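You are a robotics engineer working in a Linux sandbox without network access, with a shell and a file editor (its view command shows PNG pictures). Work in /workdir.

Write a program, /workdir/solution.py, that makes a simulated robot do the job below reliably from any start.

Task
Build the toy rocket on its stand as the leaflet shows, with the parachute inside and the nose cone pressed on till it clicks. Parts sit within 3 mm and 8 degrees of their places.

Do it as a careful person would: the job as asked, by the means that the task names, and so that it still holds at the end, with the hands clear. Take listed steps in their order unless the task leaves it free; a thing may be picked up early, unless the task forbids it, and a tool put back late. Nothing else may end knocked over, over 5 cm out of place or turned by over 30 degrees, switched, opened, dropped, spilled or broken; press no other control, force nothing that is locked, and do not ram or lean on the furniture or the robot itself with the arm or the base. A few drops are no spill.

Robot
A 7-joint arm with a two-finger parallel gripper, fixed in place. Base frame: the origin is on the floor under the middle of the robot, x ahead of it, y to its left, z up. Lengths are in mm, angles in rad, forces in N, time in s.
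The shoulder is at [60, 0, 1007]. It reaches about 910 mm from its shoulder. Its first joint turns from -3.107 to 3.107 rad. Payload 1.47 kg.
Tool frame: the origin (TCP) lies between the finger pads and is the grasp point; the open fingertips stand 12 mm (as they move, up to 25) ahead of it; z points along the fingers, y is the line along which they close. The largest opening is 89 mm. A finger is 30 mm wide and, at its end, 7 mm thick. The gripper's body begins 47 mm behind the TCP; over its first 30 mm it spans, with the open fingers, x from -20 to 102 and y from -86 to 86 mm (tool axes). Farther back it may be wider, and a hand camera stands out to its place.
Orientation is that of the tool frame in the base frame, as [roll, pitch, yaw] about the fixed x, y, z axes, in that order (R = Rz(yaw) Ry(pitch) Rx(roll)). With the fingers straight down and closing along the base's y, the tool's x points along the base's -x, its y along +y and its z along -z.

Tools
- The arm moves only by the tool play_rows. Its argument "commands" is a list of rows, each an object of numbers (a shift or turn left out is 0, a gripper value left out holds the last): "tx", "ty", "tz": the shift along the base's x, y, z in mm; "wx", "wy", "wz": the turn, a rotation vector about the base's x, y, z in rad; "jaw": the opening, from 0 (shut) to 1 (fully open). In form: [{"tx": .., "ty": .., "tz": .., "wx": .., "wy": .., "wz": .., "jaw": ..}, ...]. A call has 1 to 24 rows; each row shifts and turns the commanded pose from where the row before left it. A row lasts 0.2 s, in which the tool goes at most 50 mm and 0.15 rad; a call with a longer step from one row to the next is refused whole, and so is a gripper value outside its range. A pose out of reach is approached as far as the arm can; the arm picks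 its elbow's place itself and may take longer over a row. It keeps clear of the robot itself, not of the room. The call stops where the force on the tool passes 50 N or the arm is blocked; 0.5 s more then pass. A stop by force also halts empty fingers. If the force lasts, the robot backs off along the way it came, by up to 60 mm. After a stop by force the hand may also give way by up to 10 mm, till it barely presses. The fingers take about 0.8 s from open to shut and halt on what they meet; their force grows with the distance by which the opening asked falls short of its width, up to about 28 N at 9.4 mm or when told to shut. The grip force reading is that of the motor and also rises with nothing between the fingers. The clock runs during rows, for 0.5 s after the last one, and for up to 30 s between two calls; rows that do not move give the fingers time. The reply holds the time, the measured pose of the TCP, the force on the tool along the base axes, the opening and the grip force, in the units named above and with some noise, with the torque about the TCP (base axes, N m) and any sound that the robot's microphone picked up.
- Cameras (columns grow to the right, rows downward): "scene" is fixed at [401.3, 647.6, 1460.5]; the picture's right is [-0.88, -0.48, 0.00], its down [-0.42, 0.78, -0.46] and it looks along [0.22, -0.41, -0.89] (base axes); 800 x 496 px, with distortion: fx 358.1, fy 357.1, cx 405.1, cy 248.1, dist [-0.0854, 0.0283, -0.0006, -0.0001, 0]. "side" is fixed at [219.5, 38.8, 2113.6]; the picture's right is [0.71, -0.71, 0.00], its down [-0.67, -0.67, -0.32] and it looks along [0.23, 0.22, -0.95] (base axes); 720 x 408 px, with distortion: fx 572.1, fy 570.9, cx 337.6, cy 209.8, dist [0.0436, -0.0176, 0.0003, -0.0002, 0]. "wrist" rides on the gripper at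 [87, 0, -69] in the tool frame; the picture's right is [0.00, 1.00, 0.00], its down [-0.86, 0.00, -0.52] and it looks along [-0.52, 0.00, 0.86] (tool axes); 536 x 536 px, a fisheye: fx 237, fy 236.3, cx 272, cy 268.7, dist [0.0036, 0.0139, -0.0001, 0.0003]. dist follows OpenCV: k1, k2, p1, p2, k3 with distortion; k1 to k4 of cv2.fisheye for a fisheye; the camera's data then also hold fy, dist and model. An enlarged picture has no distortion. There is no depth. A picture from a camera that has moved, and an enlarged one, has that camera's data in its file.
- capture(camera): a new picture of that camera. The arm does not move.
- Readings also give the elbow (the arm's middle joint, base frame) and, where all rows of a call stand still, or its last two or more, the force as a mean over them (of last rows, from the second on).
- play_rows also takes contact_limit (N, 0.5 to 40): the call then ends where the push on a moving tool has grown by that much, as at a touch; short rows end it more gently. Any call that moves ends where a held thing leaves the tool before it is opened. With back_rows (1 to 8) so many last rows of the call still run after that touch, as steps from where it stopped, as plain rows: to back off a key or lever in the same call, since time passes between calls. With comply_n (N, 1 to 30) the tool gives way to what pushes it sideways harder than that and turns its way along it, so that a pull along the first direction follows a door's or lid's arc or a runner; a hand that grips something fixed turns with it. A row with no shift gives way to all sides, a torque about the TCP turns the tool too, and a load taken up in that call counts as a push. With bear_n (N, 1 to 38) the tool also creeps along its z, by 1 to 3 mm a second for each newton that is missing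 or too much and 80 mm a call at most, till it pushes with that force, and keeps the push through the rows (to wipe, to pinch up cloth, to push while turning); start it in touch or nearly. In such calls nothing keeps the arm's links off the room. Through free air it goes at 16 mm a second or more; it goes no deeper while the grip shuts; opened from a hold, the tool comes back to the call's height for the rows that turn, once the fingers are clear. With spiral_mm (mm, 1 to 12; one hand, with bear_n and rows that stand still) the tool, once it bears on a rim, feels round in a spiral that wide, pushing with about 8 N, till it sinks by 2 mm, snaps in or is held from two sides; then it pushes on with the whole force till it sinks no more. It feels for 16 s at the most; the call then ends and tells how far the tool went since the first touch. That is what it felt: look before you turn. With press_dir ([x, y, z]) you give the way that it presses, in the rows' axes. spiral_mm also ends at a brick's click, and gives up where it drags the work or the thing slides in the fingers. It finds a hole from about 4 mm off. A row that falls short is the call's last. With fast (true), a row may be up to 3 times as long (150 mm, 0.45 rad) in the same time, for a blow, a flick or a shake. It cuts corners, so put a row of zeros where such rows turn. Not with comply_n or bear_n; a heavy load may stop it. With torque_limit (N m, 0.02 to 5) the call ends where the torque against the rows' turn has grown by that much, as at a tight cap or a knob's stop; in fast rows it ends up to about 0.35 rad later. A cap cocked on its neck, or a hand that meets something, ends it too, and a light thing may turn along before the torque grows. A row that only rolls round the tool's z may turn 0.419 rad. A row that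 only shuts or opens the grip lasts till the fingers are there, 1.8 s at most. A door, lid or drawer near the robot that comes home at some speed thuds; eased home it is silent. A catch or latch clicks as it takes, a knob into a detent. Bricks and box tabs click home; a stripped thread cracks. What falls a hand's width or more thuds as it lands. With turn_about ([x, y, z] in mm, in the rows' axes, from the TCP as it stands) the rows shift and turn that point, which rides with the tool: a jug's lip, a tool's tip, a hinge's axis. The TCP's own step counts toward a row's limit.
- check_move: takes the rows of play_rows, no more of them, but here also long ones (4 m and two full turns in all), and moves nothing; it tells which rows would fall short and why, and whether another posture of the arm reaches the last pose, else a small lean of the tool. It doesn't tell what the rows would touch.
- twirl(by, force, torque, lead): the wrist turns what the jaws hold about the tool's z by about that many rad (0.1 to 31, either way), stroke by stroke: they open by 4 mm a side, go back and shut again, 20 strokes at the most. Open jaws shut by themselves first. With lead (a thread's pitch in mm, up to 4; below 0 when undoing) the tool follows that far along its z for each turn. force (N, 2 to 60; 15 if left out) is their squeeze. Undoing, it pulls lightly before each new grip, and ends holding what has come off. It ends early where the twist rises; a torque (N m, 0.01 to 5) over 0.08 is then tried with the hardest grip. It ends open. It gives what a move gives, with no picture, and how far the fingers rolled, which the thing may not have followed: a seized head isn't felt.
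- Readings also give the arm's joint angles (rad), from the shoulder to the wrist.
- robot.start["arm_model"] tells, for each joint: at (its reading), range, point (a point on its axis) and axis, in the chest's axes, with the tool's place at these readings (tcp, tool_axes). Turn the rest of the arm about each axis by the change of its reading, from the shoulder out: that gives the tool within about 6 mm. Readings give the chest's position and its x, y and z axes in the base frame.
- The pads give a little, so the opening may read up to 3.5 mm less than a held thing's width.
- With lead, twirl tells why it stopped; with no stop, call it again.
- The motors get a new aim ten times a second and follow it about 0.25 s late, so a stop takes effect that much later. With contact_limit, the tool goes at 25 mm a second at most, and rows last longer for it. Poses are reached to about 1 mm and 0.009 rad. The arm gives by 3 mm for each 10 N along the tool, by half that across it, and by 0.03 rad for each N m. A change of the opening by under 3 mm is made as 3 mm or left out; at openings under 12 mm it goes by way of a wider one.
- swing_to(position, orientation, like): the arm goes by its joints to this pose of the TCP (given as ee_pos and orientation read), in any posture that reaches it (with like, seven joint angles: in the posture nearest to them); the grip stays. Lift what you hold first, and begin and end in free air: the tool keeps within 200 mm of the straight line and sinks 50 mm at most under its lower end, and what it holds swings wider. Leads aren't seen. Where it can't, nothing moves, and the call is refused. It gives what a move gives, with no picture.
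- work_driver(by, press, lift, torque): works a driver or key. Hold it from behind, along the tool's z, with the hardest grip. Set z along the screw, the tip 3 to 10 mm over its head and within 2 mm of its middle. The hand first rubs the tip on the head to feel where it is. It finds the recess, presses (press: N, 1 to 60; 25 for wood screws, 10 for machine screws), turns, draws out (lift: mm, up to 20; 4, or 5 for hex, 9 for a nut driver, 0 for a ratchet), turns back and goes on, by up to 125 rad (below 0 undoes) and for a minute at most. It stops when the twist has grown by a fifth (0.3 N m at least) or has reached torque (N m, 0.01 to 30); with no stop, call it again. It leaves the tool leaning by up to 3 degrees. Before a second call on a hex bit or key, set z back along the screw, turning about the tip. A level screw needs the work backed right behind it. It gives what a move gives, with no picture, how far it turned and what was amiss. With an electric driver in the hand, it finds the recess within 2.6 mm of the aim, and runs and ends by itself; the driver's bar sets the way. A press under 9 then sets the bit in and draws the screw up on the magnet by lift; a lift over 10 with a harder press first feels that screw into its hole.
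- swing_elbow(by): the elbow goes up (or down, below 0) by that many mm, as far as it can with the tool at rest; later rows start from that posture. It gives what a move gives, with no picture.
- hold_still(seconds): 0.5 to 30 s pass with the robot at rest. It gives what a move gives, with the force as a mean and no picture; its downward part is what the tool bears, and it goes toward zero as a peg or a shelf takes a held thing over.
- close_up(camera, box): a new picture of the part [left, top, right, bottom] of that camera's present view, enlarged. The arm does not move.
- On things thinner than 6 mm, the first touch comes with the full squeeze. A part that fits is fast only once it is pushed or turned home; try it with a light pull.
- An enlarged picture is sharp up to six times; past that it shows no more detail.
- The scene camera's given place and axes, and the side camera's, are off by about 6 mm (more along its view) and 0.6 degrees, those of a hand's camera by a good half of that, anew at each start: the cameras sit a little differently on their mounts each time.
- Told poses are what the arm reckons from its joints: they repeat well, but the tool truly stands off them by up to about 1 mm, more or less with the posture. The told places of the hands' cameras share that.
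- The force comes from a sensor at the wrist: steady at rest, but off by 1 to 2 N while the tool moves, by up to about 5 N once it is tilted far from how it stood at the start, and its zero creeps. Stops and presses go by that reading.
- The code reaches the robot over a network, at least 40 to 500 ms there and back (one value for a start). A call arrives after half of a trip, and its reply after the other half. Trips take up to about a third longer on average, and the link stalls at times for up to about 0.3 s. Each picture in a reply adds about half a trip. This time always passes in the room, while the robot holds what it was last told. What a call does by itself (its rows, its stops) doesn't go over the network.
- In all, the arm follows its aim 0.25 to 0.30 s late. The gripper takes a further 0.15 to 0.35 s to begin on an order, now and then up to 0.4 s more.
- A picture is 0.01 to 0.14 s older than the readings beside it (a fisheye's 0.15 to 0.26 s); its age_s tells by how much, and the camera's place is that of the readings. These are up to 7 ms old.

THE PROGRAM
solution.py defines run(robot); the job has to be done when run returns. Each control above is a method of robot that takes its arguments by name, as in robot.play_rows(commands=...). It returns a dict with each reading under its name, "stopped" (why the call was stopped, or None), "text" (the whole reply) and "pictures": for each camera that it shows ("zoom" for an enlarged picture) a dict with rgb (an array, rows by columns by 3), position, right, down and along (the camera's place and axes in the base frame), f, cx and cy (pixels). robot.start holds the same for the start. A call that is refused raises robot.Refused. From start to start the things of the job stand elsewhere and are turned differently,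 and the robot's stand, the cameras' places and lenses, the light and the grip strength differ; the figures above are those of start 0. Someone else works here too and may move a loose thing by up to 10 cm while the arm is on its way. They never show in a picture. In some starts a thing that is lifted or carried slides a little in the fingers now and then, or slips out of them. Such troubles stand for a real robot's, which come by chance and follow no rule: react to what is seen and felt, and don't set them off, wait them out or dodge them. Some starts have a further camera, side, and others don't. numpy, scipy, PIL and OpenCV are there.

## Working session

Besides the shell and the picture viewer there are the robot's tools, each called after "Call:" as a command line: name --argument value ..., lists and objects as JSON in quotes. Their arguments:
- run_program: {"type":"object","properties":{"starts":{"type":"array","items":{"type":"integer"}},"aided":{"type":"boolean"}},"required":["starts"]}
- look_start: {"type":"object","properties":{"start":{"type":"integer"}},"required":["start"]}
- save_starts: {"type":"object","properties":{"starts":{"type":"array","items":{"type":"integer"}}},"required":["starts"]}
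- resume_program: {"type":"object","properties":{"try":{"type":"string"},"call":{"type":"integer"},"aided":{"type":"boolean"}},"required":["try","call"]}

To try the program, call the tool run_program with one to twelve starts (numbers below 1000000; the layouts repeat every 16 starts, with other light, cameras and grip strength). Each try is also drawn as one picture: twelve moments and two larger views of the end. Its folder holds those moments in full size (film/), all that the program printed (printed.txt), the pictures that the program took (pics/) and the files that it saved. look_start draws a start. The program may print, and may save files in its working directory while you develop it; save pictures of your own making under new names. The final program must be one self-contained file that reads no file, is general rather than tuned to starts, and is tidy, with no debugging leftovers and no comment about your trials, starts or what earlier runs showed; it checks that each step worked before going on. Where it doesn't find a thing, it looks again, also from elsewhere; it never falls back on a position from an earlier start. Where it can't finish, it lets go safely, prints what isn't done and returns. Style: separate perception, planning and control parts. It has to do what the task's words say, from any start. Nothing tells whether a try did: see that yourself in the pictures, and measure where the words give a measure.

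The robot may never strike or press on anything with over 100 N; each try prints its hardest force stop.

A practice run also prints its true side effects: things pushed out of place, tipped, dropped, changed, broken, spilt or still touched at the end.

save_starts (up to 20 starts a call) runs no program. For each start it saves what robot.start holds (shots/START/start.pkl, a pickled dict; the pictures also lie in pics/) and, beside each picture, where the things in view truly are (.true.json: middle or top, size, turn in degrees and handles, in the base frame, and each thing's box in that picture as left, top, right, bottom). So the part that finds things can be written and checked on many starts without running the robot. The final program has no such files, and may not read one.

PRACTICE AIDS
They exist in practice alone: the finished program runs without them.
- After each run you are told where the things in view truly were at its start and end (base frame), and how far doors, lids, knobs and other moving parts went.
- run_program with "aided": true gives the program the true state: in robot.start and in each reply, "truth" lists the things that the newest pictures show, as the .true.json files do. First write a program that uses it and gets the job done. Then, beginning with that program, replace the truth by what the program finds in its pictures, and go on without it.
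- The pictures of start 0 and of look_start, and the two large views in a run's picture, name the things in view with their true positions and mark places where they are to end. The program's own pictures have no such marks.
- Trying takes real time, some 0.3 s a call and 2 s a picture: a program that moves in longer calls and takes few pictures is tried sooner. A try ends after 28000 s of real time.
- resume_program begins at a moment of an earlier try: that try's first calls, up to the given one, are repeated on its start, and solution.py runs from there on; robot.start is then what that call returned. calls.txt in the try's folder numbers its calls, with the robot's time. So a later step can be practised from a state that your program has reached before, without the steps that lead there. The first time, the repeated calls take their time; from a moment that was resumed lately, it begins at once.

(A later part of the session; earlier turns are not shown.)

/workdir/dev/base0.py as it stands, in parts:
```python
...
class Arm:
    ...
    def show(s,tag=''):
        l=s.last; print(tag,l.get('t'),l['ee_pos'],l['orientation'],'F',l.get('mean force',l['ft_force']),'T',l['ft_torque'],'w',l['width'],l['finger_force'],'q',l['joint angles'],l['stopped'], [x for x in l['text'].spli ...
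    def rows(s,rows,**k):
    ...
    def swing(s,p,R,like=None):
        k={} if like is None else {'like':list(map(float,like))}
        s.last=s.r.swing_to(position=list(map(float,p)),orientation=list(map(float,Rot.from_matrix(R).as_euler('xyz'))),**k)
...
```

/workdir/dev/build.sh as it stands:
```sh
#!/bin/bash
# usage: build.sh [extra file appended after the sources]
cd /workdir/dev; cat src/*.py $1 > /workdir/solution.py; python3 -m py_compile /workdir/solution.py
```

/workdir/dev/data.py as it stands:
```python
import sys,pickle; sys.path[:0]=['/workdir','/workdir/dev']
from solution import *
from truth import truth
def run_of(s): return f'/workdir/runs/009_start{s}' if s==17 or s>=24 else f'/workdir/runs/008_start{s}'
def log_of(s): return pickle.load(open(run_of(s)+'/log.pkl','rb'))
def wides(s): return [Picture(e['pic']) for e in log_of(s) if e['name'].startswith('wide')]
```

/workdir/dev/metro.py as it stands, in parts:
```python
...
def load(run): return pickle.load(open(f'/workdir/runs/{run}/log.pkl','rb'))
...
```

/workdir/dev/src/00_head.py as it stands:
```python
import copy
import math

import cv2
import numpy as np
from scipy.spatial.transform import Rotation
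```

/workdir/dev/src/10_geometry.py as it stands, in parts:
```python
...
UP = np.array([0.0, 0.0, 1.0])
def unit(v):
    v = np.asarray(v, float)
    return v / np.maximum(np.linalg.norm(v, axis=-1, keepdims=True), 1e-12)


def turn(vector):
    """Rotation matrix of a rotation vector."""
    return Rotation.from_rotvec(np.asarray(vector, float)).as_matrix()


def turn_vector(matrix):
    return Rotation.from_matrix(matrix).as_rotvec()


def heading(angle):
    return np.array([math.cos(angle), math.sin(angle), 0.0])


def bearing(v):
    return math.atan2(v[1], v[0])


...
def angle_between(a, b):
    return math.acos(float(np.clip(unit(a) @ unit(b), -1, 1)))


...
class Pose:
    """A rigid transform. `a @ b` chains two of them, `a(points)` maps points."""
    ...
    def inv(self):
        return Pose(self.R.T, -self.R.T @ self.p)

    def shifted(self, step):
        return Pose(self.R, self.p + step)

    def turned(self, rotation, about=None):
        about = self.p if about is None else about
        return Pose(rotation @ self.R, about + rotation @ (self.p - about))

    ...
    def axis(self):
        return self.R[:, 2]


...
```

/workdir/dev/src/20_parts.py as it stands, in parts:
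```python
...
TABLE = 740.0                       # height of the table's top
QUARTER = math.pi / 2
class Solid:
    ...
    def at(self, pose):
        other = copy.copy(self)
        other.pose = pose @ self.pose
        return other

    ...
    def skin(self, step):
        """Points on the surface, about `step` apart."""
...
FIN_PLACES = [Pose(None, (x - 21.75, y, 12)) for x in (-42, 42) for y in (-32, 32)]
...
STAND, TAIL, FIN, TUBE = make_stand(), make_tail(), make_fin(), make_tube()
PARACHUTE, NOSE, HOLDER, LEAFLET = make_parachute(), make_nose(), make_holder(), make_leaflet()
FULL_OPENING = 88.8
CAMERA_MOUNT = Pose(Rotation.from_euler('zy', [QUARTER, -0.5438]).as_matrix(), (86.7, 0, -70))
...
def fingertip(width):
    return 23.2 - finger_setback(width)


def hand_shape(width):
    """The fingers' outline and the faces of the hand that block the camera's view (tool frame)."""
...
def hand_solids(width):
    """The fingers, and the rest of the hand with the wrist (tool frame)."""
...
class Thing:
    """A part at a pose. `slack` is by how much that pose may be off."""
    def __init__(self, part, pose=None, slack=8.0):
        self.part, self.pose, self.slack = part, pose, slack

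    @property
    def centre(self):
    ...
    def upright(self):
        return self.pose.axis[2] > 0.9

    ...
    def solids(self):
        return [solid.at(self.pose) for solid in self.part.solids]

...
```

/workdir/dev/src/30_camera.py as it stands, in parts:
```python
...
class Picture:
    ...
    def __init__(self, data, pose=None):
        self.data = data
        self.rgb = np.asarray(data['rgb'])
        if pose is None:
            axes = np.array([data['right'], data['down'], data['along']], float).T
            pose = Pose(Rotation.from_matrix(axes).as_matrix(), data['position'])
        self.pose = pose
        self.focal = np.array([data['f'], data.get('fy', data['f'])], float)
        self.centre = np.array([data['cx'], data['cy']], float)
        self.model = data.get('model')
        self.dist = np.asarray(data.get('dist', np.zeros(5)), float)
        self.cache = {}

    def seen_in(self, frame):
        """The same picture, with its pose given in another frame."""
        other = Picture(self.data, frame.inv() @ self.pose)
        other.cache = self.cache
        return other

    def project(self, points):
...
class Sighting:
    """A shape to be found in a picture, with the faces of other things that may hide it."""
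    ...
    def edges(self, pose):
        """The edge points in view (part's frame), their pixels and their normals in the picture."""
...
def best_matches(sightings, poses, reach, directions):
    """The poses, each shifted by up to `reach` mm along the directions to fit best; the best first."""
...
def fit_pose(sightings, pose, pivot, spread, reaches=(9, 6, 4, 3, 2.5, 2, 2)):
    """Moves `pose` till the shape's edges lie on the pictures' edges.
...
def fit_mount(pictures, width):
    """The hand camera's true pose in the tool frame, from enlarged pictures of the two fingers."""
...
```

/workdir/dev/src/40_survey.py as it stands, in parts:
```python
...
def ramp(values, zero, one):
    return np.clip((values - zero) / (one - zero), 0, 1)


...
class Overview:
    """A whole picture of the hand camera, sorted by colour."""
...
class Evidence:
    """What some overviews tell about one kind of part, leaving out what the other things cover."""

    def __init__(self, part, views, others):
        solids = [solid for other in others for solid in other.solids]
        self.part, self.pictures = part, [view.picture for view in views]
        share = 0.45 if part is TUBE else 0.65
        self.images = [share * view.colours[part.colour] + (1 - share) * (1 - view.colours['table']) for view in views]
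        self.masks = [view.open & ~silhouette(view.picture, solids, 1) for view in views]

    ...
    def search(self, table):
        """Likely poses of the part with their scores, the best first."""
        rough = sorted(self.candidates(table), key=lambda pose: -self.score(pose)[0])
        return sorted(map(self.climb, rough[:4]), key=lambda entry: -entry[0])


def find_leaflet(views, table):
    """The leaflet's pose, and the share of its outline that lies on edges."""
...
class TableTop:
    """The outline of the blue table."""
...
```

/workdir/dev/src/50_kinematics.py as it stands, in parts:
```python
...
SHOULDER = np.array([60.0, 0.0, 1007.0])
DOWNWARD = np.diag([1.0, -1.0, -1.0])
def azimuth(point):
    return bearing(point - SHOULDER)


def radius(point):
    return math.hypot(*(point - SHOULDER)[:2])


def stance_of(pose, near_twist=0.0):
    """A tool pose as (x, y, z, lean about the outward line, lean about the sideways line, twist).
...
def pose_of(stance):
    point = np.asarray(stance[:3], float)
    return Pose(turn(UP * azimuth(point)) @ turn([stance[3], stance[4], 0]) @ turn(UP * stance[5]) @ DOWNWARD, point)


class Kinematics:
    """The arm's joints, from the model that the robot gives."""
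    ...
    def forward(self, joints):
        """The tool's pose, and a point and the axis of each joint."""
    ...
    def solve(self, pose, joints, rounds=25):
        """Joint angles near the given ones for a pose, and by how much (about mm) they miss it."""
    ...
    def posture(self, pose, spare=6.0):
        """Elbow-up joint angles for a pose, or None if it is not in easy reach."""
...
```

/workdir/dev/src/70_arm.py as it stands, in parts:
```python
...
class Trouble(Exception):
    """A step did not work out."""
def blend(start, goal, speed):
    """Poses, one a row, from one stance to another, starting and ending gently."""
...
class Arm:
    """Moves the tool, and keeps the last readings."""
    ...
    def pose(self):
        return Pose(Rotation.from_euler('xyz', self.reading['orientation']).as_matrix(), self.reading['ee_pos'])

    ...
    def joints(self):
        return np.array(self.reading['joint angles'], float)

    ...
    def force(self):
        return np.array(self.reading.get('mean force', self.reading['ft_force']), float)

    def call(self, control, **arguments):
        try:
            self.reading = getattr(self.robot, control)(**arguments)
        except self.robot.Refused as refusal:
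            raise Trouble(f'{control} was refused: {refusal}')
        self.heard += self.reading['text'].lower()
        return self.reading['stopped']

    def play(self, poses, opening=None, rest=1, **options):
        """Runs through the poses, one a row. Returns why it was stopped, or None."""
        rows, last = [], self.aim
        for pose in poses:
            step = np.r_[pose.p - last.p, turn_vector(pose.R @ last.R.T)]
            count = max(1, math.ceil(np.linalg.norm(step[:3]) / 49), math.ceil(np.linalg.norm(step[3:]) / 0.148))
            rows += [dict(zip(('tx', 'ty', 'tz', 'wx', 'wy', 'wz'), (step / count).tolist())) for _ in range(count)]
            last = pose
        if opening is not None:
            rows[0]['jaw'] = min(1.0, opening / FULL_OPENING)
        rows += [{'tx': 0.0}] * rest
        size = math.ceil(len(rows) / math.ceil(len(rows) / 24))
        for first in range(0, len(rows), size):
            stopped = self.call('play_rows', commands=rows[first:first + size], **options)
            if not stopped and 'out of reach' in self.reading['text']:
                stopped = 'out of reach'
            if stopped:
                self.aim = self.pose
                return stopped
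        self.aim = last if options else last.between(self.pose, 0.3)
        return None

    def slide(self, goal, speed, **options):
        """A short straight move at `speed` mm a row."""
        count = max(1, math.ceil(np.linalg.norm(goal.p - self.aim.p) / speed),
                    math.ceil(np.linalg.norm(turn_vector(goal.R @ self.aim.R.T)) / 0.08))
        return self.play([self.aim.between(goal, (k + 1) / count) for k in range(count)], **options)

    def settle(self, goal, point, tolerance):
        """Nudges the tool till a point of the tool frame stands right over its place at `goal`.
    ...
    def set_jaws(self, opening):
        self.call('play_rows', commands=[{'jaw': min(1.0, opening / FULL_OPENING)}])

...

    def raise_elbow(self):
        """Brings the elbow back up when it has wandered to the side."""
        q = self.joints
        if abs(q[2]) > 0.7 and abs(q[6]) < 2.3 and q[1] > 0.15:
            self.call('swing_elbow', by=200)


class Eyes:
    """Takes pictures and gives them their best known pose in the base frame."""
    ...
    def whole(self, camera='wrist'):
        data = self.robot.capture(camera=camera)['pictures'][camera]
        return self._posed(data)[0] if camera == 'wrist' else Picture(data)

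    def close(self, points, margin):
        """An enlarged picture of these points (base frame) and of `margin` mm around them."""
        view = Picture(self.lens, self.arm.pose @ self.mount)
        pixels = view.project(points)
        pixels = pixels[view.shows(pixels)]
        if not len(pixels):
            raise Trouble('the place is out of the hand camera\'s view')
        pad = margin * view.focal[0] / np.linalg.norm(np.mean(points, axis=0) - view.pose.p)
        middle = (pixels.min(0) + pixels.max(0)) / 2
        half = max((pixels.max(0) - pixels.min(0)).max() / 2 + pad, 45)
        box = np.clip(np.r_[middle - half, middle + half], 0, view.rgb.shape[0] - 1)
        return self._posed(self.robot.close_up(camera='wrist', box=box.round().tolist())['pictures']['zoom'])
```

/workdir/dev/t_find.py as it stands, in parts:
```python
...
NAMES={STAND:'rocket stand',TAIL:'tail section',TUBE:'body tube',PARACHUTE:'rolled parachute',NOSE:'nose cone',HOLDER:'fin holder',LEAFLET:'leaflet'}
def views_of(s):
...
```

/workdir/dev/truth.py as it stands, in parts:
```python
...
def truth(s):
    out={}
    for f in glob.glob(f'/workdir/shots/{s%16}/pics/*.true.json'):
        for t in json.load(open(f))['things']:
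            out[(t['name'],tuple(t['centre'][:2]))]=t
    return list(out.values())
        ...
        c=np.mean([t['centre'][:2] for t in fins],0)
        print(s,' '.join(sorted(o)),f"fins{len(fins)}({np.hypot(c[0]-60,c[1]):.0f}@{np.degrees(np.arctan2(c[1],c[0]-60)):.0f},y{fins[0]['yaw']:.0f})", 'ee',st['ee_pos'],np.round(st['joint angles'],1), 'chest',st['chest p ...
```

```bash
cd /workdir; cat > dev/src/45_refine.py <<'E'

# ======================================================================================
# Perception: exact poses from enlarged pictures
# ======================================================================================

def spun(pose, angle):
    """The pose, turned about its own z."""
    return pose @ Pose.upright(0, 0, 0, angle)


def fit_resting(part, pose, picture, screens, reach, rough):
    """Fits a part that rests on something level, within `reach` mm of `pose`. If `rough`, its turn is open."""
    sightings, centre = [Sighting(part.shape, picture, screens)], pose(part.centre)
    standing = pose.axis[2] > 0.9
    guesses = [pose]
    if rough and (not standing or part.period > QUARTER):
        turns = [end + angle for end in ((0,) if standing else (0, math.pi)) for angle in np.arange(-4, 5) * 0.07]
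        guesses = [pose.turned(turn(UP * angle), centre) for angle in turns]
    guesses = best_matches(sightings, guesses, reach, np.eye(3)[:2])[:2]
    fits = []
    for guess in guesses:
        if standing:
            pivot, spread = Pose(None, guess(part.centre)), [8, 8, 1, 0.004, 0.004, 0.15 if part.period else 1e-4]
        else:
            across = unit(np.cross(guess.axis, UP))
            pivot = Pose(np.c_[np.cross(across, guess.axis), across, guess.axis], guess(part.centre))
            spread = [1.5, 8, 8, 0.15, 0.04, 0.15 if part.period else 1e-4]
        fit = fit_pose(sightings, guess, pivot, spread)
        if rough and part.period == QUARTER:
            spins = best_matches(sightings, [spun(fit[0], a) for a in np.arange(12) * QUARTER / 12], 0, [UP])
            fit = max((fit_pose(sightings, spin, pivot, spread) for spin in spins[:3]), key=lambda entry: entry[1])
        fits.append(fit)
    pose, share = max(fits, key=lambda entry: entry[1])
    if part is TUBE and not standing and redness(picture, pose(UP * 86)) > redness(picture, pose(UP * 9)):
        return fit_resting(part, pose.turned(turn(UP * math.pi), pose(part.centre)), picture, screens, 3, False)
    return pose, share


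def redness(picture, point):
    u, v = np.clip(picture.project(point), 4, np.array(picture.rgb.shape[1::-1]) - 5).astype(int)
    red, green, _ = picture.rgb[v - 4:v + 5, u - 4:u + 5].mean((0, 1)) + 4
    return math.log(red / green)


def fit_holder(pose, picture, screens):
    """The holder's pose, the right way round, and how well each of its four places shows a fin."""
    pose, share = fit_resting(HOLDER, pose, picture, screens, 14, True)
    ways = []
    for way in (pose, spun(pose, math.pi)):
        cheeks = [*screens, way(HOLDER.shape.faces)]
        ways.append((way, [fit_resting(FIN, way @ place, picture, cheeks, 2, False) for place in FIN_PLACES]))
    pose, fins = max(ways, key=lambda entry: sum(fit[1] for fit in entry[1]))
    return pose, share, fins


def fit_held(part, offset, picture, width):
    """Fits the part in the fingers, where it may have slid from `offset`. All is in the tool frame."""
    sightings = [Sighting(part.shape, picture, [hand_shape(width).faces])]
    flat = part is FIN
    spread = [3, 0.2 if flat else 0.5, 3, 0.004 if flat else 0.015, 0.06, 0.004 if flat else 0.04]
    guesses = [offset.turned(turn([0, angle, 0]), np.zeros(3)) for angle in np.arange(-3, 4) * 0.06]
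    guesses = [offset] + best_matches(sightings, guesses, 9, np.eye(3)[::2])[:2]
    fits = [fit_pose(sightings, guess, Pose(None, UP * 8), spread) for guess in guesses]
    return max([(fits[0][0], fits[0][1] + 0.03)] + fits[1:], key=lambda entry: entry[1])

E
cat > dev/src/60_plan.py <<'E'


class Obstacles:
    """The table and some things on it."""

    def __init__(self, things):
        self.solids = [(solid, thing.slack) for thing in things for solid in thing.solids]
        self.centres = np.array([s.pose(s.spans.mean(1)) for s, _ in self.solids]).reshape(-1, 3)
        self.sizes = np.array([np.linalg.norm(np.ptp(s.spans, axis=1)) / 2 + slack for s, slack in self.solids])

    def gap(self, points, enough=30.0):
        """The least distance from the points to anything, up to `enough`."""
        gap = min(enough, points[:, 2].min() - TABLE - 1.0)
        nearest = np.clip(self.centres, points.min(0), points.max(0))
        for k in np.flatnonzero(np.linalg.norm(nearest - self.centres, axis=1) < self.sizes + gap):
            solid, slack = self.solids[k]
            gap = min(gap, solid.distance(points).min() - slack)
        return gap


class Hand:
    """The hand's bulk at one opening, with what it carries (tool frame)."""

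    def __init__(self, width, load=None):
        fingers, rest = hand_solids(width)
        self.fingers = np.vstack([solid.skin(6) for solid in fingers] + ([] if load is None else [load]))
        self.rest = np.vstack([solid.skin(16) for solid in rest])

    def gap(self, pose, obstacles):
        return min(obstacles.gap(pose(self.fingers)), obstacles.gap(pose(self.rest), 34) - 4)


class Fitting:
    """How a part is gripped, and how it goes on its base."""

    def __init__(self, thickness, floors, places, depth, least, offsets=(0,)):
        self.thickness = thickness      # its width between the fingers
        self.floors = floors            # heights on the part that the fingers may come down to
        self.offsets = offsets          # distances of the grip from the part's z
        self.places = places            # its seated poses in the base's frame
        self.depth = depth              # how far it slides from the first touch to its seat
        self.least = least              # how far it has to be in before it may be let go


def all_round(z, count=24, x=0.0):
    return [spun(Pose(None, UP * z), k * 2 * math.pi / count) @ Pose(None, (x, 0, 0)) for k in range(count)]


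FITTINGS = {STAND: Fitting(8, [29], [], 0, 0),
            TAIL: Fitting(42, [26], all_round(26, 4), 30, 20),
            FIN: Fitting(2.9, [18], all_round(4, 4, 12.4), 52, 14, (27.5, 34)),
            TUBE: Fitting(42, [60], all_round(56), 17, 12),
            PARACHUTE: Fitting(31.5, [44], all_round(18), 77, 30),
            NOSE: Fitting(42, [14, 9], all_round(83), 12, 5)}
APPROACH_SPARE, RELEASE_SPARE = 22.0, 10.0      # how much wider than a part the fingers come and leave


def lean_of(pose):
    return angle_between(pose.axis, -UP)


def raised(pose, height):
    return pose.shifted(UP * height)


def backed(pose, distance):
    return pose.shifted(-pose.axis * distance)


def grips(thing):
    """Ways to hold a thing: the tool's poses in its frame."""
    part, fitting = thing.part, FITTINGS[thing.part]
    if part is FIN or part is STAND:
        spins = np.arange(0, 6.28, math.pi if part is FIN else QUARTER)
    elif thing.upright:
        spins = np.arange(24) * math.pi / 12
    else:
        spins = bearing(thing.pose.R[2]) + np.array([0, math.pi])
    pitches = np.radians(np.arange(-42, 43, 6) if thing.upright else np.arange(-120, 121, 6))
    for spin, pitch, floor, offset, overlap in itertools.product(spins, pitches, fitting.floors, fitting.offsets, (13, 8)):
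        if overlap < 13 and thing.upright:
            continue
        height = floor + overlap * abs(math.cos(pitch)) + 16.3 * abs(math.sin(pitch))
        anchor = Pose(turn(UP * spin) @ turn([0, pitch, 0]) @ DOWNWARD, (offset, 0, height))
        yield backed(anchor, fingertip(fitting.thickness) - overlap), 0.05 * (13 - overlap) + 0.03 * abs(offset - fitting.offsets[0])


class Planner:
    """Chooses grips, places and routes that are in reach and touch nothing."""

    def __init__(self, kinematics):
        self.kinematics = kinematics

    def arm_gap(self, joints, obstacles):
        _, points, axes = self.kinematics.forward(joints)
        spine = [points[5] - back * axes[4] for back in range(0, 330, 55)] + [(points[5] + points[6]) / 2]
        return obstacles.gap(np.array(spine), 85) - 55

    def strain(self, poses, hand, obstacles):
        """How awkward the worst of these tool poses is; infinite if one is out of reach or collides."""
        worst = 0.0
        for pose in poses:
            gap = hand.gap(pose, obstacles)
            joints = self.kinematics.posture(pose) if gap > 0.3 else None
            if joints is None or self.arm_gap(joints, obstacles) < 5:
                return math.inf
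            worst = max(worst, 2 / (gap + 2) + self.kinematics.awkwardness(joints))
        return worst

    @staticmethod
    def shortfall(part, grip, base):
        """How far above its seat the part has to be let go, because the hand meets the base."""
        fitting = FITTINGS[part]
        hand, alone = Hand(fitting.thickness), Obstacles([Thing(base.part, Pose(None, UP * 1000), 0.0)])
        seated = raised(fitting.places[0] @ grip, 1000)
        for height in np.arange(0, fitting.depth - fitting.least + 0.1, 1.0):
            if hand.gap(raised(seated, height), alone) > 1.4:
                return height
        return None

    @staticmethod
    def hover(tool, place, base):
        """Where the tool waits over a seat, a little aside, so that the camera sees both part and base."""
        aside = unit((tool(CAMERA_MOUNT.p) - tool.p) * [1, 1, 0])
        return raised(tool, base.part.height - place.p[2] + 16).shifted(-18 * aside)

    def placing(self, part, grip, base, places, things):
        """The best of the places for a part held with this grip: (cost, place, shortfall), or None."""
        fitting, short = FITTINGS[part], self.shortfall(part, grip, base)
        if short is None:
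            return None
        obstacles = Obstacles([thing for thing in things if thing is not base and thing.base is None])
        hand, best = Hand(fitting.thickness + RELEASE_SPARE), None
        options = []
        for place in places:
            stance = stance_of(base.pose @ place @ grip)
            options.append((0.15 * abs(stance[5]) + 0.5 * abs(stance[3]) + max(stance[4], 0), place))
        for cost, place in sorted(options, key=lambda entry: entry[0]):
            if best and cost >= best[0]:
                break
            tool = base.pose @ place @ grip
            last = raised(tool, short)
            cost += self.strain([last, self.hover(tool, place, base), backed(last, 45)], hand, obstacles)
            if cost < (best[0] if best else math.inf):
                best = cost, place
        return best and (best[0] + (0.8 + 0.01 * short) * (short > 0), best[1], short)

    def picking(self, thing, things, rate_placing):
        """The best grip on a thing. `rate_placing(grip)` is the cost of putting it down again."""
        obstacles = Obstacles([other for other in things if other is not thing])
        itself = Obstacles([Thing(thing.part, thing.pose, 0.0)])
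        hand, options, best = Hand(FITTINGS[thing.part].thickness + APPROACH_SPARE), [], (math.inf, None)
        for grip, cost in grips(thing):
            tool = thing.pose @ grip
            if lean_of(tool) < 0.9:
                cost += 3 * lean_of(tool) ** 2 + 1.5 * lean_of(grip) ** 2 + 0.1 * abs(stance_of(tool)[5])
                options.append((cost, grip))
        for cost, grip in sorted(options, key=lambda entry: entry[0]):
            tool = thing.pose @ grip
            if cost >= best[0]:
                break
            if itself.gap(tool(hand.rest)) > 5:
                cost += self.strain([tool, self.approach(thing, grip), raised(tool, 30)], hand, obstacles)
                if cost < best[0]:
                    best = min(best, (cost + rate_placing(grip), grip), key=lambda entry: entry[0])
        return best[1]

    @staticmethod
    def approach(thing, grip):
        """The tool's pose just before the fingers come level with the thing."""
        tool = thing.pose @ grip
        nearest = tool.inv()(thing.pose(thing.part.skin))[:, 2].min()
        return backed(tool, fingertip(FITTINGS[thing.part].thickness) - nearest + 10)

    def lookout(self, point, hand, obstacles):
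        """A tool pose from which the camera looks down on a point."""
        for height, back in itertools.product((150, 200, 260, 320), (95, 150, 30)):
            distance = np.clip(radius(point) - back, 290, 620)
            pose = pose_of([*(SHOULDER + distance * heading(azimuth(point)))[:2], TABLE + height, 0, -0.3, 0])
            if hand.gap(pose, obstacles) > 25 and self.kinematics.posture(pose) is not None:
                return pose
        raise Trouble('there is no place to look from')

    def waypoint(self, stance, height, inward):
        """A stance lifted to a height and drawn in, at least as far as the arm's reach asks."""
        point = np.r_[stance[:2], max(stance[2], height)]
        for pull in np.arange(inward, 250, 20):
            distance = max(radius(point) - pull, min(radius(point), 400))
            lifted = np.r_[(SHOULDER + distance * heading(azimuth(point)))[:2], point[2], stance[3:]]
            if self.kinematics.posture(pose_of(lifted)) is not None:
                break
        return lifted

    def route(self, joints, start, goal, hand, obstacles):
        """Stances from `start` to the tool pose `goal`, as low as is safe; None if there is no way."""
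        end = stance_of(goal)
        ends = [(pose.p, hand.gap(pose, obstacles)) for pose in (pose_of(start), goal)]

        def passable(stances):
            q = joints
            for a, b in zip(stances, stances[1:]):
                for pose in blend(a, b, 22):
                    need = min([14] + [gap - 1 + 0.15 * np.linalg.norm(pose.p - point) for point, gap in ends])
                    if hand.gap(pose, obstacles) < need:
                        return False
                    q, miss = self.kinematics.solve(pose, q, 6)
                    if miss > 3 or self.arm_gap(q, obstacles) < 0:
                        return False
            return True

        if passable([start, end]):
            return [start, end]
        for inward in (0, 120):
            for height in np.arange(min(start[2], end[2]) + 30, TABLE + 420, 30):
                stances = [start, self.waypoint(start, height, inward), self.waypoint(end, height, inward), end]
                stances = [start] + [b for a, b in zip(stances, stances[1:]) if np.abs(a - b).max() > 1e-6]
                if passable(stances):
                    return stances
        return None

E
python3 - <<'E'
p='/workdir/dev/src/00_head.py'; s=open(p).read()
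s=s.replace('import math','import itertools\nimport math'); open(p,'w').write(s)
p='/workdir/dev/src/20_parts.py'; s=open(p).read()
s=s.replace('''        self.part, self.pose, self.slack = part, pose, slack
''','''        self.part, self.pose, self.slack = part, pose, slack
        self.base = self.place = None       # what it is fitted on, and its pose in that thing's frame
''')
open(p,'w').write(s)
p='/workdir/dev/src/50_kinematics.py'; s=open(p).read()
s=s.rstrip()+'''

    def awkwardness(self, joints):
        """A cost for postures near the end of the arm's reach or of the last joint's range."""
        points = self.forward(joints)[1]
        stretch = np.linalg.norm(points[5] - points[1])
        return float(1.5 * ramp(stretch, 625, 645) + ramp(stretch, 260, 185) + 1.5 * ramp(abs(joints[6]), 2.7, 3.0)
                     + abs(joints[2]))
'''
open(p,'w').write(s)
E
bash dev/build.sh x_none.py
cat > dev/t_plan.py <<'E'
from t_find import *
import time
K=Kinematics(pickle.load(open('/workdir/shots/0/start.pkl','rb'))); PL=Planner(K)
def world(s):
    V=views_of(s); T=truth(s); table=TableTop(V)
    W={}; W[LEAFLET]=Thing(LEAFLET,find_leaflet(V,table)[0],10); things=[W[LEAFLET]]
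    for part in (HOLDER,STAND,NOSE,PARACHUTE,TAIL,TUBE):
        th=Thing(part,Evidence(part,V,things).search(table)[0][1],1.0); things.append(th); W[part]=th
        tr=[x for x in T if x['name']==NAMES[part]]
        if part is HOLDER:
            F=[x for x in T if x['name']=='rocket fin']; y=np.radians(F[0]['yaw'])
            th.pose=Pose.upright(*np.mean([x['centre'][:2] for x in F],0),740,y)@Pose(None,(-2,0,0))
            W[FIN]=[Thing(FIN,th.pose@p,1.0) for p in FIN_PLACES]; things+=W[FIN]
        if part in (STAND,TAIL): th.pose=spun(th.pose,np.radians(tr[0]['yaw']))
    return W,things,table
if __name__=='__main__':
  for s in map(int,sys.argv[1:]):
    W,things,table=world(s); o=[]
    if radius(W[STAND].pose.p)>660: W[STAND].pose=Pose.upright(250,560,740,0.14)
    free=list(FITTINGS[FIN].places)
    for th,base in [(W[TAIL],W[STAND])]+[(f,W[TAIL]) for f in sorted(W[FIN],key=lambda f:-radius(f.centre))]+[(W[TUBE],W[TAIL]),(W[PARACHUTE],W[TUBE]),(W[NOSE],W[TUBE])]:
        t=time.time(); places=free if th.part is FIN else FITTINGS[th.part].places
        rest=[x for x in things if x is not th]
        rate=lambda g:(PL.placing(th.part,g,base,places,rest) or [math.inf])[0]
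        g=PL.picking(th,things,rate)
        if g is None: o.append(th.part.name[:4]+' FAIL'); continue
        c,place,short=PL.placing(th.part,g,base,places,rest)
        a=th.pose@g; b=base.pose@place@g
        hand=Hand(FITTINGS[th.part].thickness,g.inv()(th.part.skin))
        r=PL.route(K.posture(raised(a,30)),stance_of(raised(a,30)),PL.hover(b,place,base),hand,Obstacles(rest))
        side=('T' if g.R[0,0]<0 else 't') if th.part is FIN else ''
        o.append(f"{th.part.name[:4]}{side} {np.degrees(lean_of(a)):.0f}/{np.degrees(lean_of(b)):.0f} tw{stance_of(a)[5]:.1f}/{stance_of(b)[5]:.1f} s{short:.0f} r{r and len(r)} {time.time()-t:.1f}s")
        th.pose=base.pose@place; th.base=base
        if th.part is FIN: free.remove(place)
    print(s,' | '.join(o))
E
cd dev; python3 t_plan.py $(seq 16 31)
```

```text
16 tail 0/0 tw-0.0/-0.1 s0 r2 0.4s | fint 0/0 tw-1.0/0.4 s0 r3 0.5s | finT 0/0 tw2.0/0.5 s0 r2 0.7s | finT 0/0 tw2.1/-1.2 s0 r3 0.7s | fint 0/0 tw-1.1/-1.0 s0 r3 0.8s | body 0/0 tw0.1/-0.1 s0 r4 0.7s | para 0/0 tw1.5/-0.1 s35 r4 4.1s | nose 33/66 tw-1.5/0.2 s0 r4 2.9s
17 tail 0/0 tw0.1/-0.0 s0 r4 0.6s | fint 0/0 tw-1.0/-0.0 s0 r3 0.5s | finT 0/0 tw2.0/-0.1 s0 r2 0.7s | fint 0/0 tw-1.0/1.4 s0 r4 0.8s | fint 0/0 tw-1.1/-1.5 s0 r3 0.7s | body 0/0 tw-0.1/-0.0 s0 r4 0.6s | para 0/0 tw0.1/-0.0 s35 r4 9.6s | nose 33/66 tw-1.5/-0.3 s0 r4 6.9s
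18 tail 6/6 tw0.2/0.1 s0 r3 1.0s | fint 6/6 tw-0.7/0.1 s0 r3 0.3s | finT 0/0 tw2.6/0.1 s0 r3 0.5s | fint 0/0 tw-0.7/-1.4 s0 r4 0.8s | fint 0/0 tw-0.7/1.6 s0 r4 0.7s | body 0/0 tw-0.1/0.1 s0 r4 0.6s | para 0/0 tw-0.1/0.1 s35 r4 10.4s | nose 33/66 tw-0.9/0.3 s0 r4 5.8s
19 tail 0/0 tw-0.7/0.0 s0 r3 0.7s | fint 0/0 tw-1.0/0.0 s0 r3 0.5s | finT 0/0 tw2.0/0.0 s0 r2 0.6s | fint 0/0 tw-0.9/-1.5 s0 r3 0.8s | fint 0/0 tw-1.1/1.5 s0 r3 0.6s | body 0/0 tw-0.0/0.0 s0 r4 0.5s | para 0/0 tw0.1/0.0 s35 r4 14.3s | nose 3/102 tw-0.0/0.0 s0 rNone 2.7s
20 tail 6/6 tw-0.2/0.1 s0 r3 1.1s | fint 6/6 tw-0.2/-0.6 s0 r3 0.4s | fint 6/6 tw-0.1/0.8 s0 r3 0.3s | fint 0/0 tw-0.2/-2.2 s0 r3 0.6s | fint 0/0 tw-0.1/2.3 s0 r4 0.5s | body 0/0 tw0.1/0.1 s0 r4 0.6s | para 0/0 tw-0.1/0.1 s35 r4 11.1s | nose 21/78 tw0.6/-1.5 s0 r4 4.6s
21 tail 0/0 tw-0.4/0.3 s0 r4 0.5s | fint 0/0 tw-0.5/-0.0 s0 r3 0.4s | fint 0/0 tw-0.4/-1.5 s0 r3 0.6s | finT 0/0 tw2.5/-0.0 s0 r2 0.6s | fint 0/0 tw-0.5/1.5 s0 r4 0.6s | body 0/0 tw0.1/-0.0 s0 r4 0.6s | para 0/0 tw-0.4/-0.0 s35 r4 7.7s | nose 21/78 tw0.6/-0.0 s0 r4 2.1s
22 tail 0/0 tw0.0/0.0 s0 r3 0.4s | fint 6/6 tw-0.3/0.5 s0 r3 0.4s | fint 6/6 tw-0.2/-1.0 s0 r3 0.4s | fint 0/0 tw-0.4/2.0 s0 r4 0.6s | fint 0/0 tw-0.3/-2.6 s0 r3 0.5s | body 0/0 tw-0.1/0.0 s0 r4 0.5s | para 0/0 tw0.0/0.0 s35 r4 9.4s | nose 15/84 tw-2.6/0.0 s0 r4 5.3s
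23 tail 0/0 tw-0.1/0.0 s0 r3 0.4s | fint 6/6 tw-0.7/-0.2 s0 r3 0.3s | fint 0/0 tw-0.6/1.3 s0 r4 0.6s | finT 0/0 tw2.4/-0.3 s0 r4 0.6s | fint 0/0 tw-0.7/-1.7 s0 r4 0.6s | body 0/0 tw0.1/0.0 s0 r4 0.5s | para 0/0 tw-0.1/0.0 s35 r4 9.3s | nose 3/102 tw-0.8/-1.0 s0 r4 2.1s
24 tail 0/0 tw0.4/-0.2 s0 r3 0.7s | fint 0/0 tw-1.0/0.3 s0 r3 0.5s | finT 0/0 tw2.0/0.4 s0 r2 0.6s | fint 0/0 tw-1.0/-1.2 s0 r3 0.6s | fint 0/0 tw-1.1/1.8 s0 r3 0.7s | body 0/0 tw-0.1/0.1 s0 r4 0.8s | para 0/0 tw0.0/0.1 s35 r3 18.3s | nose 27/72 tw-0.4/0.3 s0 r4 2.1s
25 tail 0/0 tw-0.6/0.1 s0 r2 0.5s | fint 24/24 tw-1.1/-0.2 s21 r3 0.5s | finT 6/6 tw2.0/-0.2 s0 r3 0.8s | fint 6/6 tw-1.0/1.3 s0 r4 0.5s | fint 0/0 tw-1.1/-1.7 s0 r4 0.6s | body 0/0 tw0.1/0.1 s0 r4 0.6s | para 6/6 tw-0.1/0.1 s35 r3 8.2s | nose 27/72 tw-1.2/0.4 s0 r4 2.1s
26 tail 0/0 tw0.7/-0.0 s0 r4 0.6s | fin FAIL | fin FAIL | fint 0/0 tw-1.5/0.2 s0 r3 0.6s | finT 0/0 tw1.6/0.3 s0 r2 0.6s | body 0/0 tw-0.1/-0.0 s0 r4 0.5s | para 0/0 tw-0.1/-0.0 s35 r3 9.0s | nose 27/72 tw0.1/2.1 s0 r4 4.7s
27 tail 0/0 tw0.0/0.1 s0 r4 0.5s | fint 0/0 tw-0.7/0.4 s0 r3 0.5s | fint 0/0 tw-0.6/-1.1 s0 r3 0.6s | finT 0/0 tw2.3/0.4 s0 r2 0.6s | fint 0/0 tw-0.7/1.9 s0 r4 0.7s | body 0/0 tw-0.1/-0.1 s0 r4 0.8s | para 0/0 tw-0.1/-0.1 s35 r4 11.8s | nose 33/66 tw1.3/0.9 s0 r4 6.8s
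28 tail 0/0 tw-0.7/0.5 s0 r4 0.8s | fint 0/0 tw-0.8/0.2 s0 r3 0.5s | fint 0/0 tw-0.7/-1.2 s0 r3 0.6s | finT 0/0 tw2.2/0.3 s0 r2 0.6s | fint 0/0 tw-0.8/1.7 s0 r4 0.7s | body 0/0 tw0.0/0.0 s0 r4 0.5s | para 12/12 tw-0.1/0.0 s35 r4 7.0s | nose 9/90 tw-0.6/-1.1 s0 rNone 3.9s
29 tail 0/0 tw0.2/-0.1 s0 r4 0.5s | fint 12/12 tw-0.3/0.2 s14 r3 0.5s | fint 6/6 tw-0.2/-1.3 s0 r3 0.5s | fint 0/0 tw-0.3/1.7 s0 r4 0.5s | finT 0/0 tw2.9/0.2 s0 r4 0.8s | body 0/0 tw0.1/-0.1 s0 r4 0.7s | para 0/0 tw0.1/-0.1 s35 r4 15.6s | nose 3/96 tw-0.6/0.7 s0 r4 1.7s
30 tail 0/0 tw-0.7/0.1 s0 r3 0.8s | fint 6/6 tw-1.2/0.1 s0 r3 0.4s | finT 0/0 tw1.8/0.1 s0 r2 0.6s | fint 0/0 tw-1.1/-1.4 s0 r3 0.8s | fint 0/0 tw-1.3/1.6 s0 r4 0.7s | body 0/0 tw0.0/0.1 s0 r4 1.0s | para 0/0 tw0.1/0.1 s35 r4 13.3s | nose 21/78 tw0.6/3.0 s0 r4 5.2s
31 tail 0/0 tw-0.1/-0.1 s0 r3 0.5s | fint 18/18 tw-0.8/0.6 s18 r3 0.6s | fint 6/6 tw-0.7/-0.9 s0 r3 0.4s | finT 0/0 tw2.3/0.7 s0 r2 0.6s | finT 0/0 tw2.3/-1.0 s0 r4 0.7s | body 0/0 tw-0.1/0.1 s0 r4 0.7s | para 0/0 tw0.1/0.1 s35 r4 11.8s | nose 9/90 tw-0.1/-0.9 s0 r4 2.3s
```

```bash
cd /workdir; python3 - <<'E'
p='/workdir/dev/src/60_plan.py'; s=open(p).read()
a=s.index('def grips(thing)'); b=s.index('class Planner')
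s=s[:a]+'''class Grip:
    """A way to hold a part: the tool's pose in the part's frame before the fingers shut, and after."""

    def __init__(self, thickness, offset, floor, overlap, spin, pitch, roll):
        height = floor + overlap * abs(math.cos(pitch)) + 16.3 * abs(math.sin(pitch))
        anchor = Pose(turn(UP * spin) @ turn([0, pitch, 0]) @ DOWNWARD, (offset, 0, height))
        self.shut = backed(anchor, fingertip(thickness) - overlap)
        self.open = self.shut.turned(turn([roll, 0, 0]), np.array([offset, 0, 6.0]))
        self.style = (offset, floor, overlap, pitch)


def grips(thing):
    """All the ways to hold a thing as it stands or lies, with their costs."""
    part, fitting = thing.part, FITTINGS[thing.part]
    if part is FIN or part is STAND:
        spins = np.arange(0, 6.28, math.pi if part is FIN else QUARTER)
    elif thing.upright:
        spins = np.arange(24) * math.pi / 12
    else:
        spins = bearing(thing.pose.R[2]) + np.array([0, math.pi])
    pitches = np.radians(np.arange(-42, 43, 6) if thing.upright else np.arange(-120, 121, 6))
    overlaps = [13] if thing.upright else [13, 8]
    rolls = [0, -0.035, 0.035, -0.06, 0.06] if part is FIN else [0]       # a fin has that much play in its holder
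    for choice in itertools.product(fitting.offsets, fitting.floors, overlaps, spins, pitches, rolls):
        offset, _, overlap, _, _, roll = choice
        cost = 0.05 * (13 - overlap) + 0.03 * (offset - fitting.offsets[0]) + 25 * abs(roll)
        yield cost, Grip(fitting.thickness, *choice)


'''+s[b:]
a=s.index('    def picking'); b=s.index('    def lookout')
s=s[:a]+'''    def picking(self, thing, things, rate_placing):
        """The best grip on a thing, or None. `rate_placing(tool)` is the cost of putting it down again."""
        obstacles = Obstacles([other for other in things if other is not thing])
        itself = Obstacles([Thing(thing.part, thing.pose, 0.0)])
        hand = Hand(FITTINGS[thing.part].thickness + APPROACH_SPARE)
        options, placings, best, bound = [], {}, (math.inf, None), math.inf
        for cost, grip in grips(thing):
            tool = thing.pose @ grip.open
            if lean_of(tool) < 0.9:
                cost += 3 * lean_of(tool) ** 2 + 1.5 * lean_of(grip.shut) ** 2 + 0.1 * abs(stance_of(tool)[5])
                options.append((cost, grip))
        for cost, grip in sorted(options, key=lambda entry: entry[0]):
            tool = thing.pose @ grip.open
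            if cost >= bound:
                break
            if itself.gap(tool(hand.rest)) < 5:
                continue
            cost += self.strain([tool, self.approach(thing, tool), self.lifted(thing, tool)], hand, obstacles)
            if cost < best[0]:
                key = grip if thing.part.period else grip.style
                if key not in placings:
                    placings[key] = rate_placing(grip.shut)
                if cost + placings[key] < best[0]:
                    best, bound = (cost + placings[key], grip), cost + min(placings[key], 1.0)
        return best[1]

    @staticmethod
    def approach(thing, tool):
        """The tool's pose just before the fingers come level with the thing."""
        nearest = tool.inv()(thing.pose(thing.part.skin))[:, 2].min()
        return backed(tool, fingertip(FITTINGS[thing.part].thickness) - nearest + 10)

    @staticmethod
    def lifted(thing, tool):
        """The tool's pose once the thing is off its support; a fin leaves its holder along the pads."""
        way = UP - (UP @ tool.R[:, 1]) * tool.R[:, 1]
        return tool.shifted(way * {FIN: 30, STAND: 8}.get(thing.part, 20))

'''+s[b:]
open(p,'w').write(s)

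p='/workdir/dev/src/70_arm.py'; s=open(p).read()
s=s.replace('''    def raise_elbow(self):''','''    def swing(self, pose, joints):
        """Goes to a pose by the joints, into the posture given."""
        stopped = self.call('swing_to', position=pose.p.tolist(), like=joints.tolist(),
                            orientation=Rotation.from_matrix(pose.R).as_euler('xyz').tolist())
        self.aim = self.pose if stopped else pose
        return stopped

    def raise_elbow(self):''')
s=s.replace('''    def close(self, points, margin):''','''    def calibrate(self):
        """Measures how the camera sits on the hand, by the open fingers."""
        finger = np.array([[15, 52, 10], [-15, 44, 10], [-15, 44, -22], [8, 58, -24]])
        pictures = [self.close(self.arm.pose(finger * [1, side, 1]), 12)[0] for side in (-1, 1)]
        mount, share = fit_mount(pictures, self.arm.width)
        if share > 0.8:
            self.mount = mount
        return share > 0.8

    def close(self, points, margin):''')
open(p,'w').write(s)

p='dev/t_plan.py'; s=open(p).read()
s=s.replace("        c,place,short=PL.placing(th.part,g,base","        a=th.pose@g.open; g=g.shut\n        c,place,short=PL.placing(th.part,g,base").replace("a=th.pose@g; b=","b=")
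open(p,'w').write(s)
E
cat > dev/src/80_job.py <<'E'


# ======================================================================================
# The job
# ======================================================================================

class Builder:
    """Builds the rocket step by step."""

    def __init__(self, robot):
        self.arm = Arm(robot)
        self.eyes = Eyes(robot, self.arm)
        self.kinematics = Kinematics(robot.start)
        self.planner = Planner(self.kinematics)
        self.table = None
        self.leaflet, self.holder, self.stand, self.tail, self.tube, self.parachute, self.nose = (
            Thing(part) for part in (LEAFLET, HOLDER, STAND, TAIL, TUBE, PARACHUTE, NOSE))
        self.fins = [Thing(FIN) for _ in FIN_PLACES]
        self.held = self.offset = None      # the thing in the fingers, and its pose in the tool frame

    def things(self, *left_out):
        """All things whose place is known, but for those in the fingers or named."""
        everything = [self.leaflet, self.holder, *self.fins, self.stand, self.nose, self.parachute, self.tail, self.tube]
        return [t for t in everything if t.pose is not None and t is not self.held and t not in left_out]

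    def note(self, thing, pose, slack=1.0):
        """Takes down a thing's pose, and with it those of all that is fitted on it."""
        thing.pose, thing.slack = pose, slack
        for other in self.things(thing):
            if other.base is thing:
                self.note(other, pose @ other.place, slack)

    # ---- moving

    def hand(self):
        return Hand(self.arm.width, self.offset(self.held.part.skin) if self.held else None)

    def travel(self, goal, opening=None):
        """Takes the tool to a pose through free air."""
        self.arm.raise_elbow()
        if opening is not None and abs(opening - self.arm.width) > 3:
            self.arm.set_jaws(opening)
        stances = self.planner.route(self.arm.joints, self.arm.stance, goal, self.hand(), Obstacles(self.things()))
        if stances is None:
            raise Trouble('there is no free way')
        poses = [pose for a, b in zip(stances, stances[1:]) for pose in blend(a, b, 40)]
        stopped = self.arm.play(poses, rest=2)
        if stopped:
            raise Trouble(f'stopped on the way: {stopped}')

    # ---- looking

    def overview(self):
        picture = self.eyes.whole()
        fingers, rest = hand_solids(self.arm.width)
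        solids = fingers + rest[:5] + ([solid.at(self.offset) for solid in self.held.part.solids] if self.held else [])
        return Overview(picture, [solid.at(self.arm.pose) for solid in solids])

    def screens(self, tool, *left_out):
        """The faces that may hide a thing from the camera."""
        faces = [tool(hand_shape(self.arm.width).faces)] + [thing.faces for thing in self.things(*left_out)]
        return faces + ([(tool @ self.offset)(self.held.part.shape.faces)] if self.held else [])

    def survey(self):
        """Looks over the table from above and finds everything on it."""
        def station(angle):
            return pose_of([*(SHOULDER + 430 * heading(angle))[:2], TABLE + 310, 0, -0.6, 0])
        self.arm.slide(raised(self.arm.aim, max(0, TABLE + 320 - self.arm.aim.p[2])), 30, opening=FULL_OPENING)
        first = station(azimuth(self.arm.pose.p))
        self.arm.swing(first, self.kinematics.posture(first))
        self.eyes.calibrate()
        views = [self.overview()]
        middle = azimuth(np.r_[TableTop(views).corners.mean(0), 0])
        side = 1 if azimuth(first.p) > middle else -1
        for angle in (0.45, 0, -0.45):
            self.travel(station(middle + side * angle))
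            views.append(self.overview())
        self.table = TableTop(views)
        self.note(self.leaflet, find_leaflet(views, self.table)[0], 10)
        for thing in (self.holder, self.stand, self.nose, self.parachute, self.tail, self.tube):
            score, pose = Evidence(thing.part, views, self.things()).search(self.table)[0]
            self.note(thing, pose, 8)
            if thing is self.holder:
                for fin, place in zip(self.fins, FIN_PLACES):
                    self.note(fin, pose @ place, 8)

    def measure(self, thing, reach, rough=False):
        """Fits a thing in an enlarged picture. Tells whether it is there."""
        picture, tool = self.eyes.close(thing.pose(thing.part.skin), reach + 4)
        pose, share = fit_resting(thing.part, thing.pose, picture, self.screens(tool, thing), reach, rough)
        if share > 0.5:
            self.note(thing, pose)
        return share > 0.5

    def look_at(self, thing):
        self.travel(self.planner.lookout(thing.centre, self.hand(), Obstacles(self.things())), FULL_OPENING)

    def inspect(self, thing):
        """Goes over a thing and measures it, looking around for it if it has moved."""
        for _ in range(3):
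            self.look_at(thing)
            if self.measure(thing, 14, True):
                return
            score, pose = Evidence(thing.part, [self.overview()], self.things(thing)).search(self.table)[0]
            self.note(thing, pose, 8)
        raise Trouble(f'the {thing.part.name} was not found')

    def inspect_holder(self):
        self.look_at(self.holder)
        picture, tool = self.eyes.close(self.holder.pose(HOLDER.skin), 25)
        pose, share, fins = fit_holder(self.holder.pose, picture, self.screens(tool, self.holder, *self.fins))
        self.note(self.holder, pose)
        for fin, (pose, share) in zip(self.fins, fins):
            self.note(fin, pose)

    # ---- handling

    def pick(self, thing, rate_placing):
        fitting = FITTINGS[thing.part]
        for _ in range(3):
            if thing.slack > 2:
                self.inspect(thing)
            grip = self.planner.picking(thing, self.things(), rate_placing)
            if grip is None:
                raise Trouble(f'there is no way to grip the {thing.part.name}')
            planned = thing.pose
            self.travel(self.planner.approach(thing, planned @ grip.open), fitting.thickness + APPROACH_SPARE)
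            if self.measure(thing, 5):
                break
            thing.slack = 8
        else:
            raise Trouble(f'the {thing.part.name} was not found')
        tool = thing.pose @ grip.open
        self.arm.slide(self.planner.approach(thing, tool), 10, rest=0)
        if self.arm.slide(tool, 5, contact_limit=5):
            raise Trouble('the fingers met something')
        self.arm.settle(tool, np.zeros(3), 0.5)
        self.arm.set_jaws(0)
        self.held, self.offset = thing, grip.shut.inv()
        if self.arm.slide(self.planner.lifted(thing, self.arm.aim), 6):
            raise Trouble('stopped while lifting')

    def aim(self, base, place):
        """Measures the held part and its base in one picture; returns the tool's pose that seats it."""
        part = self.held.part
        low = part.skin[part.skin[:, 2] < 60]
        high = base.part.skin[base.part.skin[:, 2] > base.part.height - 45]
        picture, tool = self.eyes.close(np.vstack([(self.arm.pose @ self.offset)(low), base.pose(high)]), 6)
        self.offset, held_share = fit_held(part, self.offset, picture.seen_in(tool), self.arm.width)
        pose, share = fit_resting(base.part, base.pose, picture, self.screens(tool, base), 5, False)
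        self.note(base, pose)
        seat = base.pose @ place
        if not part.period:
            seat = spun(seat, (seat.inv() @ tool @ self.offset).yaw)
        return seat @ self.offset.inv()

    def insert(self, base, places):
        thing, fitting = self.held, FITTINGS[self.held.part]
        plan = self.planner.placing(thing.part, self.offset.inv(), base, places, self.things())
        if plan is None:
            raise Trouble(f'there is no way to fit the {thing.part.name}')
        _, place, short = plan
        self.travel(self.planner.hover(base.pose @ place @ self.offset.inv(), place, base))
        seated = self.aim(base, place)
        foot = self.offset(np.array([4.0 * (thing.part is FIN), 0, 0]))
        self.arm.slide(raised(seated, self.arm.aim.p[2] - seated.p[2]), 8, rest=0)
        self.arm.slide(raised(seated, fitting.depth + 3), 6)
        self.arm.settle(raised(seated, fitting.depth + 3), foot, 0.25)
        stopped = self.arm.slide(self.arm.aim.shifted(-UP * 8), 1, contact_limit=4)
        if stopped:
            raise Trouble('it did not go in')
        self.arm.slide(raised(self.arm.aim, seated.p[2] + short + 3 - self.arm.aim.p[2]), 3, contact_limit=8, rest=0)
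        self.arm.slide(self.arm.aim.shifted(-UP * (3 if short else 7)), 1, contact_limit=6)
        print(thing.part.name, 'left', round(self.arm.pose.p[2] - seated.p[2], 2), 'planned', short)
        self.arm.set_jaws(fitting.thickness + RELEASE_SPARE)
        self.held = None
        thing.base, thing.place = base, base.pose.inv() @ seated @ self.offset
        self.note(base, base.pose)
        self.arm.slide(backed(self.arm.aim, 45), 12)

    def mount(self, thing, base, places):
        def rate_placing(grip):
            plan = self.planner.placing(thing.part, grip, base, places, self.things(thing))
            return plan[0] if plan else math.inf
        self.pick(thing, rate_placing)
        self.insert(base, places)

    def build(self):
        self.survey()
        self.inspect(self.stand)
        self.mount(self.tail, self.stand, FITTINGS[TAIL].places)
        self.inspect_holder()
        for fin in sorted(self.fins, key=lambda thing: -radius(thing.centre)):
            taken = [other.place.p for other in self.fins if other.base is self.tail]
            free = [p for p in FITTINGS[FIN].places if all(np.linalg.norm(p.p - q) > 5 for q in taken)]
            self.mount(fin, self.tail, free)
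        self.mount(self.tube, self.tail, FITTINGS[TUBE].places)
        self.mount(self.parachute, self.tube, FITTINGS[PARACHUTE].places)
        self.mount(self.nose, self.tube, FITTINGS[NOSE].places)


def run(robot):
    try:
        Builder(robot).build()
    except Trouble as trouble:
        print('Not done:', trouble)
E
cat > dev/x_dbg.py <<'E'


# ---- development wrappers
import pickle as _pk, time as _time, traceback as _tb
_LOG=open('trace.txt','w'); _N=[0]; _DEPTH=[0]; _CALLS=[0]
def _t(*a): _LOG.write(' '.join(str(x) for x in a)+'\n'); _LOG.flush()
_print=print
def print(*a): _print(*a); _t('PRINT',*a)
def _r(v,n=1): return np.round(np.asarray(v,float),n).tolist()
def _overlay(tag,sightings,pose):
    s=sightings[0]; im=s.picture.rgb[:,:,::-1].copy()
    im=(255*(im/255.)**0.7).astype(np.uint8)
    _,px,_=s.edges(pose)
    for u in px: cv2.circle(im,(int(u[0]*8),int(u[1]*8)),6,(0,255,0),-1,cv2.LINE_AA,3)
    cv2.putText(im,tag,(5,18),0,0.55,(0,255,255),2)
    _N[0]+=1; cv2.imwrite(f'o{_N[0]:03d}.jpg',im); return f'o{_N[0]:03d}'
_fr=fit_resting
def fit_resting(part,pose,picture,screens,reach,rough):
    t=_time.time(); p,sh=_fr(part,pose,picture,screens,reach,rough)
    n=_overlay(f'{part.name} {sh:.2f}',[Sighting(part.shape,picture,screens)],p) if reach>2 else ''
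    _t('  fit',n,part.name,'share %.2f'%sh,'at',_r(p.p),'yaw %.1f'%math.degrees(p.yaw),'axis',_r(p.axis,3),'moved',_r(p.p-pose.p),'%.1fs'%(_time.time()-t))
    return p,sh
_fh=fit_held
def fit_held(part,offset,picture,width):
    p,sh=_fh(part,offset,picture,width)
    n=_overlay(f'held {part.name} {sh:.2f}',[Sighting(part.shape,picture,[hand_shape(width).faces])],p)
    d=p@offset.inv()
    _t('  held',n,part.name,'share %.2f'%sh,'slid',_r(d.p,2),'turn',_r(turn_vector(d.R),3))
    return p,sh
_call=Arm.call
def _call2(self,control,**k):
    st=_call(self,control,**k); r=self.reading; _CALLS[0]+=1
    o={a:b for a,b in k.items() if a not in('commands','like','position','orientation')}
    rows=k.get('commands',[]); tot=[sum(x.get(a,0) for x in rows) for a in ('tx','ty','tz')]
    extra=[l for l in r['text'].split('\n') if ':' not in l or l.split(':')[0] not in ('t','ee_pos','orientation','ft_force','ft_torque','width','finger_force','joint angles','elbow','chest position','chest axes')]
    _t(f"#{_CALLS[0]} t{r['t']:.0f}",control[:9],len(rows),_r(tot),o or '',[x['jaw'] for x in rows if 'jaw' in x][:1] or '','->',_r(r['ee_pos']),'F',_r(self.force),'w',r['width'],'q',_r(r['joint angles'],1),'|',' '.join(extra)[:260])
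    return st
Arm.call=_call2
for _n in ('whole','close'):
    def _w(f):
        def g(self,*a,**k):
            r=f(self,*a,**k); _CALLS[0]+=1; return r
        return g
    setattr(Eyes,_n,_w(getattr(Eyes,_n)))
for _n,_f in list(vars(Builder).items()):
    if callable(_f) and _n not in ('things','note','hand','screens','__init__','overview','measure') and not isinstance(_f,staticmethod):
        def _w(f,n):
            def g(self,*a,**k):
                _t('>>',n,*[x.part.name for x in a if isinstance(x,Thing)])
                try: return f(self,*a,**k)
                except Trouble as e:
                    _t('!!',n,e); raise
            return g
        setattr(Builder,_n,_w(_f,_n))
E
bash dev/build.sh x_dbg.py
```

```text
(no output)
```

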